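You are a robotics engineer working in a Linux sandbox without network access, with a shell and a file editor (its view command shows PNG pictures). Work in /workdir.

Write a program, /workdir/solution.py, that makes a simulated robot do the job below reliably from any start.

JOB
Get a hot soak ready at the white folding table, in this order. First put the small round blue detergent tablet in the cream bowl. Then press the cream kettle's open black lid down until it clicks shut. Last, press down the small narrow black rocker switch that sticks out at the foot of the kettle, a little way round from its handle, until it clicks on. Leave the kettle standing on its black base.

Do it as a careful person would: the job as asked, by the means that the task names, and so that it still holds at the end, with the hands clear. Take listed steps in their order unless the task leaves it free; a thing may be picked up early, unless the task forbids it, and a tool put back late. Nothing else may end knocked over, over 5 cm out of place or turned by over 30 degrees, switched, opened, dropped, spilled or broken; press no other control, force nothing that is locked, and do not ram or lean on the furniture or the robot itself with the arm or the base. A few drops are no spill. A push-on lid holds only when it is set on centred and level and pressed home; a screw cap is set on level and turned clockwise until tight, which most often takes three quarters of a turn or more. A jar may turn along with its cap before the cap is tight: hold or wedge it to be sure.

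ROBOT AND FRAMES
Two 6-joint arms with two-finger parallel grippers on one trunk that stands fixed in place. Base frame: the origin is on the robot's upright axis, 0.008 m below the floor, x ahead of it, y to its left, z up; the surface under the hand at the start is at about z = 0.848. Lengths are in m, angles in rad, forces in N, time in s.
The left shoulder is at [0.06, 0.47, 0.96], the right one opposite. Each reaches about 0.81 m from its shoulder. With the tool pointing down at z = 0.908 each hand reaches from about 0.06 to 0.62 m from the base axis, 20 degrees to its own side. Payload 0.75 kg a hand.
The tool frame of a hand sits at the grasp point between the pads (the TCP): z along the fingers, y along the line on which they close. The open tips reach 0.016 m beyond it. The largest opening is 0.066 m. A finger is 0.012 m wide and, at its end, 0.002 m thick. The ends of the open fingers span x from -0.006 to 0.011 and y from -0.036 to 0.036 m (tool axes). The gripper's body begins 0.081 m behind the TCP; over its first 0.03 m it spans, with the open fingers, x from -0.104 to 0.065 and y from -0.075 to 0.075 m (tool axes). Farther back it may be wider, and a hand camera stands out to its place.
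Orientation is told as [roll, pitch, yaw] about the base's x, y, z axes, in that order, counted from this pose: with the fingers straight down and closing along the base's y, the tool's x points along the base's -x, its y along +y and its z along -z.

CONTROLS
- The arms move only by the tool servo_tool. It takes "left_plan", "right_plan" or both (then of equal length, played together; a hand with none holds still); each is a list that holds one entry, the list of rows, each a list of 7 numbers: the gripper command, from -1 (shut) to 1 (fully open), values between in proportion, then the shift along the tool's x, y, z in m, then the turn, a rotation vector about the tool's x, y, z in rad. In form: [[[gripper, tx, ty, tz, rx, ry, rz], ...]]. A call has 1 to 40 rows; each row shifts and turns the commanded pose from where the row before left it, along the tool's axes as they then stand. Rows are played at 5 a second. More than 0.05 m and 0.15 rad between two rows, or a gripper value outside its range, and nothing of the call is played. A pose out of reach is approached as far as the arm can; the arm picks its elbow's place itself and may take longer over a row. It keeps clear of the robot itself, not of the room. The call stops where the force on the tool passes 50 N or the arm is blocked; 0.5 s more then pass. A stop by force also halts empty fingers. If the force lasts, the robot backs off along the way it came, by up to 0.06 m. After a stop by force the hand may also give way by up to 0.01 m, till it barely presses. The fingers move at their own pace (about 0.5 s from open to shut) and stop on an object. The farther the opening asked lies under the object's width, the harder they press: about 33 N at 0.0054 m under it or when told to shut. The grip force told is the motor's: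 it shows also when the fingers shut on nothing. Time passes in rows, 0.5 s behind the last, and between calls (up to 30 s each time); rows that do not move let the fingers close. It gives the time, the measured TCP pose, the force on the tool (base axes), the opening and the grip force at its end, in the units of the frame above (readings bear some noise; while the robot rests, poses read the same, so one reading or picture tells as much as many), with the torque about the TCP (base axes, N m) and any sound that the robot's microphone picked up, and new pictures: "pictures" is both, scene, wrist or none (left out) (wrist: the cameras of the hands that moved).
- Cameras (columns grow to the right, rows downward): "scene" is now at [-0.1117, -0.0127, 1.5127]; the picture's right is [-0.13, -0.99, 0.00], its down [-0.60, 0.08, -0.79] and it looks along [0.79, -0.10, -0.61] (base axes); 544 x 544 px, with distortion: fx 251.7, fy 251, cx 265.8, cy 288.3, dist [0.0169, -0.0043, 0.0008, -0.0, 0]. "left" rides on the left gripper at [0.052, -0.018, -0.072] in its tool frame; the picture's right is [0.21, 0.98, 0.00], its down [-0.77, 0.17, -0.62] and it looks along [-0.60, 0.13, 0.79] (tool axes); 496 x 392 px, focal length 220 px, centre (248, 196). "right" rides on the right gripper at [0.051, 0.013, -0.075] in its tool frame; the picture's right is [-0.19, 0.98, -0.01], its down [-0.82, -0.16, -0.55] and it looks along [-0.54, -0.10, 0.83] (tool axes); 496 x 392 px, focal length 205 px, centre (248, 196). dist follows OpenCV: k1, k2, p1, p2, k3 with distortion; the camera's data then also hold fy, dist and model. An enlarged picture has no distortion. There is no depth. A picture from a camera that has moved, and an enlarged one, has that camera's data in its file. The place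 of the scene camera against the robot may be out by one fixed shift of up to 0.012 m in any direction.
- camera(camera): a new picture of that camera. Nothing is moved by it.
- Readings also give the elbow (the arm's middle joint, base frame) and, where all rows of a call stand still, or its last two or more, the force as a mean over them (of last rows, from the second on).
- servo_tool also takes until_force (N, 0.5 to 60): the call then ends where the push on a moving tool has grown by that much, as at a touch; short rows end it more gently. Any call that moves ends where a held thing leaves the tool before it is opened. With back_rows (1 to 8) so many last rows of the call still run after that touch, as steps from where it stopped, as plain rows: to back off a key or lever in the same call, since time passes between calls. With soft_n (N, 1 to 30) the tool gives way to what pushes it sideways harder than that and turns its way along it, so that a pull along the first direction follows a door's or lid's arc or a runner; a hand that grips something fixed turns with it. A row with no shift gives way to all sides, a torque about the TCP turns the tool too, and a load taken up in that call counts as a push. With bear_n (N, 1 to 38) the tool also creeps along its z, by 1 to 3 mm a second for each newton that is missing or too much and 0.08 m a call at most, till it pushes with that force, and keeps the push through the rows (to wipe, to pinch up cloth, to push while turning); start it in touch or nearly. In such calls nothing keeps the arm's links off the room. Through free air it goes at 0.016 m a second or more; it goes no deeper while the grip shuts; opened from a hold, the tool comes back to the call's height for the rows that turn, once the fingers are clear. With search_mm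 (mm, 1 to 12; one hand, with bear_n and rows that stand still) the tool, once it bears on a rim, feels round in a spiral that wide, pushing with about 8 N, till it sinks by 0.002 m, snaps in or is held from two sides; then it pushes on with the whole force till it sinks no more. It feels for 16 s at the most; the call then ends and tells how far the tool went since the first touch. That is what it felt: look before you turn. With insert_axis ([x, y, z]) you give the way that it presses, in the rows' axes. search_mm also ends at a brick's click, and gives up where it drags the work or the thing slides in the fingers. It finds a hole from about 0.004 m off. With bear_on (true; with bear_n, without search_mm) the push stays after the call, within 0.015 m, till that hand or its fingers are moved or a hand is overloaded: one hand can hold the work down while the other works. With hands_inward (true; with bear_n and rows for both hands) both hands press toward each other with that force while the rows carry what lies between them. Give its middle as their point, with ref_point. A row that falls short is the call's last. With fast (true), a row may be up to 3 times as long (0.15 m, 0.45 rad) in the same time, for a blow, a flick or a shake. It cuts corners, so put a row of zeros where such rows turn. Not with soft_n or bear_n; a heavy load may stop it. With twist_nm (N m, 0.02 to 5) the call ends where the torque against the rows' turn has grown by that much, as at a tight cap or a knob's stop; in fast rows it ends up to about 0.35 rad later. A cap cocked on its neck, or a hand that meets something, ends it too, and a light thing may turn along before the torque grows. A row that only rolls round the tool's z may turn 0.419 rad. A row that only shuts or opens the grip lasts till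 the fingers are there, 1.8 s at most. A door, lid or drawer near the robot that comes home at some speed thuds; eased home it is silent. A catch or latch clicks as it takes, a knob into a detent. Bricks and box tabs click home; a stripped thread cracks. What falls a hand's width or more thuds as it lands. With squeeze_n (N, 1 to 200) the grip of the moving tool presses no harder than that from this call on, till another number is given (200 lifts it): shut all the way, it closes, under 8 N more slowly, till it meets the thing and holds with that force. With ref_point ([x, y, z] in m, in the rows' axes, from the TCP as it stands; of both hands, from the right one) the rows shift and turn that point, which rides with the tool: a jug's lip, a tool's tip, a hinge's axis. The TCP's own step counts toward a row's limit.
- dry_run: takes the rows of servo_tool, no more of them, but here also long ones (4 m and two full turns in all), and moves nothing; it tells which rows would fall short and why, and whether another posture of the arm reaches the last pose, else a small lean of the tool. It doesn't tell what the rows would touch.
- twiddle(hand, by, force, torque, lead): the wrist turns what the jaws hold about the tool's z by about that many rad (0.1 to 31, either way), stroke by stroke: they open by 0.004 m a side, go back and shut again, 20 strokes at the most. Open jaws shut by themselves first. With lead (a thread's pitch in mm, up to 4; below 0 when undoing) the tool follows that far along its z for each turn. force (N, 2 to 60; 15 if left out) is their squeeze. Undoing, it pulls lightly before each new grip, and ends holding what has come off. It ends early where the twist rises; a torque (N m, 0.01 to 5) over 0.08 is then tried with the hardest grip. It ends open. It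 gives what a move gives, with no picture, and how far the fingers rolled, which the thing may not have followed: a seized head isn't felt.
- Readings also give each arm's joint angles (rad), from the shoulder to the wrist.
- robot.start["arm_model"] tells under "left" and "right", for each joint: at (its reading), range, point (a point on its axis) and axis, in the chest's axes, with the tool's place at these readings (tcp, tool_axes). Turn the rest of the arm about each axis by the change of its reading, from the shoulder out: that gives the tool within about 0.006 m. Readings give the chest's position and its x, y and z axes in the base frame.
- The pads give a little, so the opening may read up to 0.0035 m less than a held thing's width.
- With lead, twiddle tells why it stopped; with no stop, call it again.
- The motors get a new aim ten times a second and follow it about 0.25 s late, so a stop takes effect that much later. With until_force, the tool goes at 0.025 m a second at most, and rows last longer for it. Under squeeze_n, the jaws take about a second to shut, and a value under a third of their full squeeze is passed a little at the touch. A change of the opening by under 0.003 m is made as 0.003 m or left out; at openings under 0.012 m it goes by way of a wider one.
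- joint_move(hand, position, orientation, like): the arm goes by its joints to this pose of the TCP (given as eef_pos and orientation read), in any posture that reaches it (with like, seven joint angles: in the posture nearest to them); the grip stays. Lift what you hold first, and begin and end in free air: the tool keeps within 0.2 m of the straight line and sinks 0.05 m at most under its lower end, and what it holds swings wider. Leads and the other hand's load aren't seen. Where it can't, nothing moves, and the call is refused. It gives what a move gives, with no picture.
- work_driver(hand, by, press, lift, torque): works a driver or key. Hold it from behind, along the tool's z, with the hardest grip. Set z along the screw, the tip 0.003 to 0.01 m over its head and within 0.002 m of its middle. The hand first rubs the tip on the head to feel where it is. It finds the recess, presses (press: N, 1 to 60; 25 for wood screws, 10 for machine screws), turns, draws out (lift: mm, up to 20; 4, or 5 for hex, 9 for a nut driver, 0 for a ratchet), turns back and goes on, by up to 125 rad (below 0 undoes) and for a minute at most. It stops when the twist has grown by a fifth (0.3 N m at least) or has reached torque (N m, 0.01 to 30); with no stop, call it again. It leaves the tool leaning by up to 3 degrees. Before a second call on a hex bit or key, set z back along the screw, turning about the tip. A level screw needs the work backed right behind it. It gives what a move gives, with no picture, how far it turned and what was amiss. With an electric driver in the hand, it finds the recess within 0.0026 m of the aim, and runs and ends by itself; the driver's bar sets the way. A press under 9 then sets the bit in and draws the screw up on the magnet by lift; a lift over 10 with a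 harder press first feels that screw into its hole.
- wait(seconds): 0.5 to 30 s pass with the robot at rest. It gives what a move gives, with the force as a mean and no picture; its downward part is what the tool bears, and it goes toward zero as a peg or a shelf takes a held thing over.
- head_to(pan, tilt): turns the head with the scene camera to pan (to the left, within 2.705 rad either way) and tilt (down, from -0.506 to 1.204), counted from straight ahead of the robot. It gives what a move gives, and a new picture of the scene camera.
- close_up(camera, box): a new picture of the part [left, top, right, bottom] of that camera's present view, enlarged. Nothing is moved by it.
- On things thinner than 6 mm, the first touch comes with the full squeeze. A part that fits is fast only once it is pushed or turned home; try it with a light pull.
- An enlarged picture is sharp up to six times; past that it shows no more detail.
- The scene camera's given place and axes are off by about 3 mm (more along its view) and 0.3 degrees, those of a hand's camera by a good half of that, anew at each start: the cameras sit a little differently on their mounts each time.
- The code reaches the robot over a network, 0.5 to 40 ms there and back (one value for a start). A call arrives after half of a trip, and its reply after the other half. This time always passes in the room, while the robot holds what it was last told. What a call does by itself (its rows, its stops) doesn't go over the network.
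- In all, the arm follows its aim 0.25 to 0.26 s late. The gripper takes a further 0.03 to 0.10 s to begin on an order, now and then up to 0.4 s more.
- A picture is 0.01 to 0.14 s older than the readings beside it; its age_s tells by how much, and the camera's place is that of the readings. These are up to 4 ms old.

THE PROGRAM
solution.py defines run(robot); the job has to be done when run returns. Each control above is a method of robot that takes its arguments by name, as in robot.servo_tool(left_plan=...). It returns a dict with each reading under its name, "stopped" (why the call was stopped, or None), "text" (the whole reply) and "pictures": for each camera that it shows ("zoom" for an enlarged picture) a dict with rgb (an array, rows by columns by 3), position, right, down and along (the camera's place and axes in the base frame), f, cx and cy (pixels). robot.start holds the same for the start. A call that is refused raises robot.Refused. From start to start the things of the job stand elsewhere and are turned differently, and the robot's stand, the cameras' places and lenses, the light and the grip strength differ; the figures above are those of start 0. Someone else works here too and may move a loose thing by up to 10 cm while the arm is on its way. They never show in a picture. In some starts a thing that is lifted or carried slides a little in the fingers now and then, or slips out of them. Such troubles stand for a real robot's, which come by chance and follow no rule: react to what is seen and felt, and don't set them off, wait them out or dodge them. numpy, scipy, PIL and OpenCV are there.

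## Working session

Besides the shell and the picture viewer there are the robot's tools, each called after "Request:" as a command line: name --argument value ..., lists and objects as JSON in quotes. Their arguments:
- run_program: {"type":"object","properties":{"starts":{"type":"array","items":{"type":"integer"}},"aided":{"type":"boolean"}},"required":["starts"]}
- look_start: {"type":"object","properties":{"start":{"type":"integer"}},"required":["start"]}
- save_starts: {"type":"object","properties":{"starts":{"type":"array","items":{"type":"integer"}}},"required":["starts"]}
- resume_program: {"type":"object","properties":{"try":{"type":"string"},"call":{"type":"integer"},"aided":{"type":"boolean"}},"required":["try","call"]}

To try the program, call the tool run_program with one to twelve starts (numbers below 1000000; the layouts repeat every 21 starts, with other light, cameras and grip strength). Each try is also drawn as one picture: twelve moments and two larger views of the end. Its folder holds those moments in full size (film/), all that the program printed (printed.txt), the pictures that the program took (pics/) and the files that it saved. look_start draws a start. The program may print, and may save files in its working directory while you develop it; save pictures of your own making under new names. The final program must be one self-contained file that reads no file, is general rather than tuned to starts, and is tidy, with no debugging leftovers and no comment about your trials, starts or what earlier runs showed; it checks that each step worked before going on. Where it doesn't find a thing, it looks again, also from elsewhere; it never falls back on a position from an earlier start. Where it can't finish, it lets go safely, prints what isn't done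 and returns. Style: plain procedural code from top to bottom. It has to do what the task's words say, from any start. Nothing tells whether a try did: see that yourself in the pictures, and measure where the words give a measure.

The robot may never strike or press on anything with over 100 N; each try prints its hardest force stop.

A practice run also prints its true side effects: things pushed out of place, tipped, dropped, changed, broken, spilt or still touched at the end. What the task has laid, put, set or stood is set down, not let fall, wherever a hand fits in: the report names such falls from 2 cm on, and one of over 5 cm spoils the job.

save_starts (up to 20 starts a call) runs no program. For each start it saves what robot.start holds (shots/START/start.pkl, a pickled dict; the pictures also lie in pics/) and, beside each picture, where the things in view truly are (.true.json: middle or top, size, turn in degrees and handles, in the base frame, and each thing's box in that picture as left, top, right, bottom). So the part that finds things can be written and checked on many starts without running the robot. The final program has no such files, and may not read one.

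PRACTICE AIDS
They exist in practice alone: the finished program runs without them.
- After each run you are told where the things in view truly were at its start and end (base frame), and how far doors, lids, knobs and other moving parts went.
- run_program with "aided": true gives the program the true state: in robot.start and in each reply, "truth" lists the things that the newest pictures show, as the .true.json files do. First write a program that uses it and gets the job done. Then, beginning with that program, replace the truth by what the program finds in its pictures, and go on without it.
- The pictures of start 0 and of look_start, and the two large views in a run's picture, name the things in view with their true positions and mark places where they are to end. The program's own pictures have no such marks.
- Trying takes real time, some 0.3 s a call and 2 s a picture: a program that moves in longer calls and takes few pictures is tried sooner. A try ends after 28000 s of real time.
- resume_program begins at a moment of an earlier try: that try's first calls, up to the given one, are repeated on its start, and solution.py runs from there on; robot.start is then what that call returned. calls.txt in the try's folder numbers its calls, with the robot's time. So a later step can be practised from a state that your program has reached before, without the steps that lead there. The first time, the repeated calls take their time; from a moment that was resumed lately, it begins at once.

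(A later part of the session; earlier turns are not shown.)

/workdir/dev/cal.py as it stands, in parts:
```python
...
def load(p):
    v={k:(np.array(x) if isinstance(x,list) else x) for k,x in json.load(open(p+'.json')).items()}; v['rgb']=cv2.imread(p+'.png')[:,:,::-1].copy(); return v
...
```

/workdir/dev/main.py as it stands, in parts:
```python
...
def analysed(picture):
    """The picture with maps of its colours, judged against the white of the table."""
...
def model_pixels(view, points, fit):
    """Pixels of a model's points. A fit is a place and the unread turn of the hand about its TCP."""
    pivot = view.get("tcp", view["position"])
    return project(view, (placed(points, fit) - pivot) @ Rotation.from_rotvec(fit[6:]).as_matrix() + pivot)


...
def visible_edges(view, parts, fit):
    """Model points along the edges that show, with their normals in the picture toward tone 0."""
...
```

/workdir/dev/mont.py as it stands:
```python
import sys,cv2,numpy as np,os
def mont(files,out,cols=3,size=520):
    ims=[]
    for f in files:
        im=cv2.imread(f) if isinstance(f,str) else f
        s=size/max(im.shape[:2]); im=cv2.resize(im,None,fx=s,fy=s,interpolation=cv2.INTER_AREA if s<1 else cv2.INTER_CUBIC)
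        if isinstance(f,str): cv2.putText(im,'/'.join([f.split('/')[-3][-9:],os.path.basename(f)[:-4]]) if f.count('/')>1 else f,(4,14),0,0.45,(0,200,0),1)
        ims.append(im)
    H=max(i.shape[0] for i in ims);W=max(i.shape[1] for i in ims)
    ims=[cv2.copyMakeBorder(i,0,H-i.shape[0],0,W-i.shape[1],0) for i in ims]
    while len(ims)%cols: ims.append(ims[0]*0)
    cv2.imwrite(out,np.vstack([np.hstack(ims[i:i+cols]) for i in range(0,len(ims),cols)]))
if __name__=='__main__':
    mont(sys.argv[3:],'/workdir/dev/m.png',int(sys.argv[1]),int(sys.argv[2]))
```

Request:
run_program --starts '[0]' --aided true

```text
start 0: the program ran to its end; ended at 84 s after 77 calls; force stops 0; side effects: none; picture: runs/007_start0/film.png
truly, at the start (base frame, m): detergent tablet middle [0.338, -0.395, 0.857], turned 35.0 degrees; kettle lid middle [0.504, -0.017, 1.124], turned to 81.8 degrees (shut 0.0, open 82.0); kettle switch middle [0.501, 0.082, 0.887], turned to 0.0 degrees (shut 0.0, open 14.0); starch bowl middle [0.518, -0.288, 0.886], turned -86.0 degrees
truly, at the end (base frame, m): detergent tablet middle [0.511, -0.289, 0.861], turned 42.0 degrees; starch bowl top [0.514, -0.285, 0.852], turned -86.0 degrees; kettle lid middle [0.554, -0.017, 1.066], turned to -0.0 degrees (shut 0.0, open 82.0); kettle switch middle [0.502, 0.081, 0.877], turned to 14.0 degrees (shut 0.0, open 14.0); starch bowl middle [0.514, -0.285, 0.886], turned -86.0 degrees; flat basin stopper middle [0.348, -0.147, 0.861], turned 90.0 degrees
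truly, parts that move: kettle lid turns from 0 (shut) to 82 (open) degrees: 81.8 at the start, -0 to 81.8 on the way, -0 at the end; kettle switch turns from 0 (shut) to 14 (open) degrees: 0 at the start, 0 to 14 on the way, 14 at the end
```

```bash
cd /workdir; cat > dev/showfits.py <<'E'
import sys,pickle; sys.path.insert(0,'/workdir/dev')
from main import *
from mont import mont
def draw(f,res=None,label=''):
    v=analysed(f['view']); r=res or f['result']; im=v['rgb'][:,:,::-1].copy()
    p,n=visible_edges(v,r['parts'],r['fit'])
    for u in model_pixels(v,p,r['fit']): cv2.circle(im,tuple(np.round(u*8).astype(int)),8,(0,0,255),-1,cv2.LINE_AA,3)
    if im.shape[0]>400: im=cv2.resize(im,(392,392),interpolation=cv2.INTER_AREA); im=cv2.copyMakeBorder(im,0,0,52,52,0)
    cv2.putText(im,f"{label} {v.get('n')} m{r['match']:.2f}",(5,20),0,.7,(0,255,0),2)
    return im
if __name__=='__main__':
    ims=[]
    for a in sys.argv[3:]:
        d,_,ns=a.partition(':'); import glob; d=glob.glob(f'/workdir/runs/{d}*')[0]
        F=pickle.load(open(d+'/fits.pkl','rb')); by={}
        for f in F:
            n=f['view'].get('n')
            if (ns and str(n) in ns.split(',')) or (not ns and 'tcp' in f['view']):
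                if n not in by or f['result']['match']>by[n]['result']['match'] or len(by[n]['thing']['parts'])==2 and f['thing']['colour']=='black': by[n]=f
        ims+=[draw(f,label=d[-8:]) for f in by.values()]
    mont(ims,'/workdir/dev/m.png',int(sys.argv[1]),int(sys.argv[2]))
E
cut -c1-200 runs/007_start0/log.txt | sed 's/  */ /g'; python3 dev/showfits.py 4 390 007
```

```text
3 find_kettle black: [ 0.5726 -0.0183 0.84 -0.0007 1.0265 1.0024] turn [0. 0. 0.] match 0.88 lid 1.4 edge None ERR sw [17. -4. -7.] hinge [14. -2. -2.]
5 find_bowl cream: [ 0.5298 -0.2969 0.84 0. 1.0238 1.007 ] turn [0. 0. 0.] match 0.69 lid 0.0 edge None ERR [12. -9. -8.] size [0.14, 0.14, 0.076]
7 find_tablet blue: [ 0.3469 -0.4078 0.84 0.027 0.9848 0.9759] turn [0. 0. 0.] match 0.88 lid 0.0 edge False ERR [ 9. -13. -8.] size [0.035, 0.033, 0.017]
 9 4.4 r travel<pick_tablet<put_table [ 0.3493 -0.4093 0.9824] err [-0. -2. 4.] lean 0 fz 6.6 w 0.057 [81.8, 0.0]
10 sight_tablet blue: [ 0.3305 -0.3821 0.8519 -0.0068 0.9848 1. ] turn [-1.2 1.5 0. ] match 1.00 lid 0.0 edge False ERR [-8. 13. 4.] size [0.035, 0.033, 0.017]
 11 6.2 r move<pick_tablet<put_tablet_ [ 0.3343 -0.3807 0.9119] err [ 1. -1. 4.] lean 1 fz 7.1 w 0.057 tab-tcp [ 4. -14. -55.] foot 0.848 tilt 0 [81.8, 0.0]
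12 sight_tablet blue: [ 0.333 -0.3905 0.8472 0.0286 0.9672 1. ] turn [ 0.3 -0.1 -0.1] match 0.97 lid 0.0 edge False ERR [-5. 5. -1.] size [0.035, 0.033, 0.017]
 13 7.6 r move<pick_tablet<put_tablet_ [ 0.3362 -0.3874 0.8682] err [2. 1. 5.] lean 1 fz 7.1 w 0.057 tab-tcp [ 2. -8. -11.] foot 0.848 tilt 0 [81.8, 0.0]
 14 8.4 r move<pick_tablet<put_tablet_ [ 0.3365 -0.389 0.8667] err [3. 2. 4.] lean 1 fz 11.1 w 0.0572 tab-tcp [ 2. -6. -10.] foot 0.848 tilt 0 [81.8, 0.0]
15 sight_tablet blue: [ 0.3387 -0.3966 0.8465 -0.0299 0.9741 1. ] turn [-1.5 -4. 0.1] match 0.92 lid 0.0 edge False ERR [ 1. -2. -2.] size [0.035, 0.033, 0.017]
 16 9.2 r move<pick_tablet<put_tablet_ [ 0.3374 -0.3915 0.8665] err [-1. 7. 5.] lean 1 fz 8.6 w 0.0582 tab-tcp [ 1. -4. -10.] foot 0.848 tilt 0 [81.8, 0.0]
 17 9.9 r move<pick_tablet<put_tablet_ [ 0.3385 -0.3921 0.8663] err [-3. 11. 4.] lean 1 fz 9.1 w 0.0588 tab-tcp [-1. -3. -9.] foot 0.848 tilt 0 [81.8, 0.0]
 18 10.7 r move<pick_tablet<put_tablet_ [ 0.3404 -0.3962 0.8663] err [-4. 11. 4.] lean 1 fz 8.8 w 0.0588 tab-tcp [-2. 1. -9.] foot 0.848 tilt 0 [81.8, 0.0]
19 sight_tablet blue: [ 0.3398 -0.3958 0.8476 0.0072 0.9741 1. ] turn [-1.9 -4.5 -0. ] match 0.95 lid 0.0 edge False ERR [ 2. -1. -0.] size [0.035, 0.033, 0.017]
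 20 13.5 r set_opening<pick_tablet<put_ [ 0.3425 -0.4011 0.8654] err [-2. 6. 3.] lean 1 fz 8.6 w 0.0344 tab-tcp [-2. -3. -8.] foot 0.848 tilt 0 [81.8, 0.0]
release_pose [-0.002 0.0011 0.0221] lean 0.0 R 0.492 gap 0.0144
 21 15.7 r move<lift<place_tablet<put_t [ 0.3437 -0.4072 0.9641] err [-1. -0. -8.] lean 1 fz -9.4 w 0.0342 tab-tcp [-1. -6. -9.] foot 0.946 tilt 2 [81.8, 0.0]
 22 19.0 r travel<place_tablet<put_tabl [ 0.5114 -0.2822 0.9757] err [-0. -2. 0.] lean 0 fz -5.4 w 0.0342 tab-tcp [ -0. -1. -10.] foot 0.957 tilt 2 [81.8, 0.0]
24 find_bowl cream: [ 0.5296 -0.2965 0.8472 0. 1.021 0.9207] turn [0. 0. 0.] match 0.56 lid 0.0 edge None ERR [12. -9. -1.] size [0.14, 0.14, 0.076]
25 sight cream: [ 0.517 -0.291 0.8412 0.0004 1.0128 1.007 ] turn [-4.4 -1.7 -0.5] match 1.00 lid 0.0 edge None ERR [-1. -3. -7.] size [0.14, 0.14, 0.076]
 26 21.3 r move<set_down<place_tablet<p [ 0.5164 -0.2868 0.8807] err [1. 1. 3.] lean 0 fz 5.3 w 0.0342 tab-tcp [ -1. -0. -10.] foot 0.862 tilt 2 [81.8, 0.0]
 27 22.0 r press_down<set_down<place_ta [ 0.5162 -0.2878 0.8775] err [1. 1. 3.] lean 0 fz 6.4 w 0.0342 tab-tcp [-1. -0. -9.] foot 0.859 tilt 2 [81.8, 0.0]
 28 22.8 r press_down<set_down<place_ta [ 0.5162 -0.2891 0.8748] err [2. 0. 4.] lean 0 fz 5.9 w 0.0342 tab-tcp [-1. 0. -9.] foot 0.857 tilt 2 [81.8, 0.0]
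 29 23.5 r press_down<set_down<place_ta [ 0.515 -0.2894 0.8715] err [1. 0. 3.] lean 0 fz 5.4 w 0.0342 tab-tcp [ -1. 0. -10.] foot 0.853 tilt 2 [81.8, 0.0]
 30 24.2 r press_down<set_down<place_ta [ 0.5148 -0.2896 0.8702] err [1. 0. 5.] lean 0 fz 9.6 w 0.0342 tab-tcp [-1. 1. -9.] foot 0.852 tilt 2 [81.8, 0.0]
 31 24.9 r press_down<set_down<place_ta [ 0.5156 -0.2893 0.8703] err [2. 1. 8.] lean 0 fz 14.9 w 0.0342 tab-tcp [-2. 0. -9.] foot 0.852 tilt 2 [81.8, 0.0]
 32 26.1 r set_opening<set_down<place_t [ 0.5176 -0.2912 0.8706] err [ 4. -1. 9.] lean 1 fz 15.7 w 0.0478 tab-tcp [ -4. 4. -11.] foot 0.852 tilt 0 [81.8, 0.0]
 33 28.0 r move<lift<set_down<place_tab [ 0.5139 -0.2932 0.9468] err [ 0. -3. -20.] lean 2 fz -8.7 w 0.0482 [81.8, 0.0]
 34 28.9 r move<lift<set_down<place_tab [ 0.5183 -0.2912 0.9793] err [ 1. -3. -16.] lean 2 fz -6.9 w 0.0482 [81.8, 0.0]
35 sight_tablet blue: [ 0.5019 -0.282 0.8565 0.002 0.9741 1. ] turn [-0.5 1.6 -0. ] match 1.00 lid 0.0 edge False ERR [-9. 7. 4.] size [0.035, 0.033, 0.017]
35 place_tablet -> True
 36 32.0 r travel<rest<let_go<put_table [ 0.3042 -0.4687 1.1564] err [ 4. 1. -4.] lean 0 fz 5.4 w 0.0482 [81.8, 0.0]
Done: put the tablet in the bowl
38 find_kettle black: [ 0.5653 -0.0183 0.8472 -0.0008 1.0157 1.0022] turn [0. 0. 0.] match 0.88 lid 1.4 edge None ERR sw [10. -5. -0.] hinge [ 7. -2. 3.]
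 39 36.3 r travel<press_lid<shut_lid<ru [ 0.3845 -0.0446 1.1652] err [-2. -3. -4.] lean 47 fz -6.8 w 0.066 [81.8, 0.0]
40 sight black: [ 0.5703 -0.0243 0.8401 0.0008 1.0157 1.0022] turn [-2.5 -6.5 1.6] match 0.79 lid 1.4 edge None ERR sw [ 15. -11. -7.] hinge [12. -8. -4.]
 41 40.3 r set_opening<press_lid<shut_l [ 0.3858 -0.0405 1.1663] err [-0. 1. -3.] lean 48 fz 5.1 w 0.0 [81.8, 0.0]
 42 46.5 r press_lid<shut_lid<run<run<< [ 0.5571 -0.0601 1.1132] err [-2. 0. -4.] lean 47 fz -8.3 w 0.0 [2.8, 0.0]
43 sight black: [ 0.5673 -0.0289 0.8438 0.003 1.0157 1.0022] turn [-6.6 -0.9 -3.3] match 0.76 lid 1.4 edge None ERR sw [ 12. -16. -3.] hinge [ 9. -13. -0.]
 44 47.5 r move<press_lid<shut_lid<run< [ 0.5701 -0.0657 1.1023] err [-2. -0. -5.] lean 47 fz -7.6 w 0.0 [2.8, 0.0]
 45 48.3 r press_down<press_lid<shut_li [ 0.5713 -0.0648 1.1035] err [-1. 0. -1.] lean 48 fz 8.2 w 0.0 [2.8, 0.0]
 46 49.1 r press_down<press_lid<shut_li [ 0.5716 -0.0647 1.099 ] err [-0. 0. -2.] lean 48 fz 5.1 w 0.0 [2.8, 0.0]
 47 49.8 r press_down<press_lid<shut_li [ 0.5719 -0.0648 1.0941] err [ 0. 0. -3.] lean 48 fz 7.4 w 0.0 [2.8, 0.0]
 48 50.6 r press_down<press_lid<shut_li [ 0.5733 -0.0644 1.0898] err [ 2. 1. -4.] lean 48 fz 12.3 w 0.0 [1.3, 0.0]
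 49 51.3 r press_down<press_lid<shut_li [ 0.573 -0.0649 1.0881] err [ 3. 1. -3.] lean 48 fz 14.0 w 0.0 [-0.0, 0.0] HEARD:click
 50 54.0 r move<press_lid<shut_lid<run< [ 0.4403 -0.0605 1.1465] err [ 6. 5. -17.] lean 47 fz 5.1 w 0.0 [-0.0, 0.0]
 51 54.9 r move<press_lid<shut_lid<run< [ 0.4364 -0.0659 1.1551] err [ 5. 5. -23.] lean 46 fz -7.3 w 0.0 [-0.0, 0.0]
51 press_lid -> True
 52 58.5 r travel<rest<shut_lid<run<run [ 0.3047 -0.4674 1.1587] err [ 5. 3. -1.] lean 0 fz 6.3 w 0.0 [-0.0, 0.0]
54 find_kettle black: [ 0.5654 -0.0184 0.8472 -0.0013 1.017 1.0025] turn [0. 0. 0.] match 0.90 lid 0.0 edge None ERR sw [10. -5. 0.] hinge [ 7. -2. 3.]
Done: shut the kettle's lid
 55 63.3 l set_opening<press_switch<swi [0.3002 0.4699 1.1579] err [0. 0. 0.] lean 0 fz -1.5 w 0.0 [-0.0, 0.0]
 56 67.1 l travel<press_switch<switch_o [0.4704 0.126 0.982 ] err [-2. 5. -3.] lean 34 fz 0.4 w 0.0 [-0.0, 0.0]
57 sight black: [ 0.5609 -0.0149 0.8433 0.0011 1.017 1.0025] turn [ 3.9 -1.5 -3.2] match 0.87 lid 0.0 edge None ERR sw [ 5. -1. -4.] hinge [ 3. 1. -0.]
 58 68.7 l move<press_switch<switch_on< [0.4983 0.0916 0.9254] err [-1. 4. -3.] lean 34 fz 1.5 w 0.0 [-0.0, 0.0]
59 sight black: [ 0.5595 -0.0141 0.8459 0.0037 1.017 1.0025] turn [ 3.9 -1.5 -3.6] match 0.94 lid 0.0 edge None ERR sw [ 4. -1. -1.] hinge [1. 2. 2.]
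 60 69.6 l move<press_switch<switch_on< [0.5001 0.0899 0.9188] err [3. 1. 3.] lean 35 fz 6.5 w 0.0 [-0.0, 0.0]
 61 70.3 l move<press_switch<switch_on< [0.4957 0.0936 0.908 ] err [ 2. 2. -2.] lean 34 fz 3.9 w 0.0 [-0.0, 0.0]
 62 71.1 l move<press_switch<switch_on< [0.4948 0.0945 0.9072] err [ 0. 3. -8.] lean 34 fz -0.8 w 0.0 [-0.0, 0.0]
 63 71.8 l move<press_switch<switch_on< [0.4957 0.0938 0.9102] err [ -0. 4. -10.] lean 34 fz -1.8 w 0.0 [-0.0, 0.0]
 64 72.5 l press_down<press_switch<swit [0.4957 0.0933 0.911 ] err [-1. 4. -7.] lean 34 fz 1.0 w 0.0 [-0.0, 0.0]
 65 73.3 l press_down<press_switch<swit [0.4966 0.0925 0.9122] err [ 0. 3. -2.] lean 34 fz 3.3 w 0.0 [-0.0, 0.0]
 66 74.0 l press_down<press_switch<swit [0.4978 0.0916 0.9118] err [2. 2. 1.] lean 35 fz 5.9 w 0.0 [-0.0, 0.0]
 67 74.7 l press_down<press_switch<swit [0.4983 0.0909 0.9081] err [2. 1. 2.] lean 35 fz 6.1 w 0.0 [-0.0, 0.0]
 68 75.5 l press_down<press_switch<swit [0.4984 0.0907 0.9057] err [2. 1. 4.] lean 35 fz 7.9 w 0.0 [-0.0, 0.3]
 69 76.2 l press_down<press_switch<swit [0.4989 0.0904 0.9044] err [3. 1. 7.] lean 36 fz 10.0 w 0.0 [-0.0, 1.6]
 70 76.9 l press_down<press_switch<swit [0.4987 0.0907 0.8969] err [2. 1. 4.] lean 35 fz 8.4 w 0.0 [-0.0, 14.0] HEARD:click
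 71 78.8 l move<press_switch<switch_on< [0.4745 0.111 0.9587] err [ 2. 1. -21.] lean 33 fz -4.8 w 0.0 [-0.0, 14.0]
 72 79.8 l move<press_switch<switch_on< [0.4728 0.1125 0.9802] err [ 1. 1. -25.] lean 32 fz -7.9 w 0.0 [-0.0, 14.0]
72 press_switch -> True
 73 83.3 l travel<rest<switch_on<run<ru [0.3041 0.467 1.1534] err [ 4. -3. -7.] lean 1 fz -6.3 w 0.0 [-0.0, 14.0]
75 find_kettle black: [ 0.5656 -0.0183 0.8472 -0.0014 1.0182 1.0008] turn [0. 0. 0.] match 0.84 lid 0.0 edge None ERR sw [ 9. -5. 11.] hinge [ 7. -2. 3.]
77 lamp_lit -> True
Done: switch the kettle on
cpu 4.2
```

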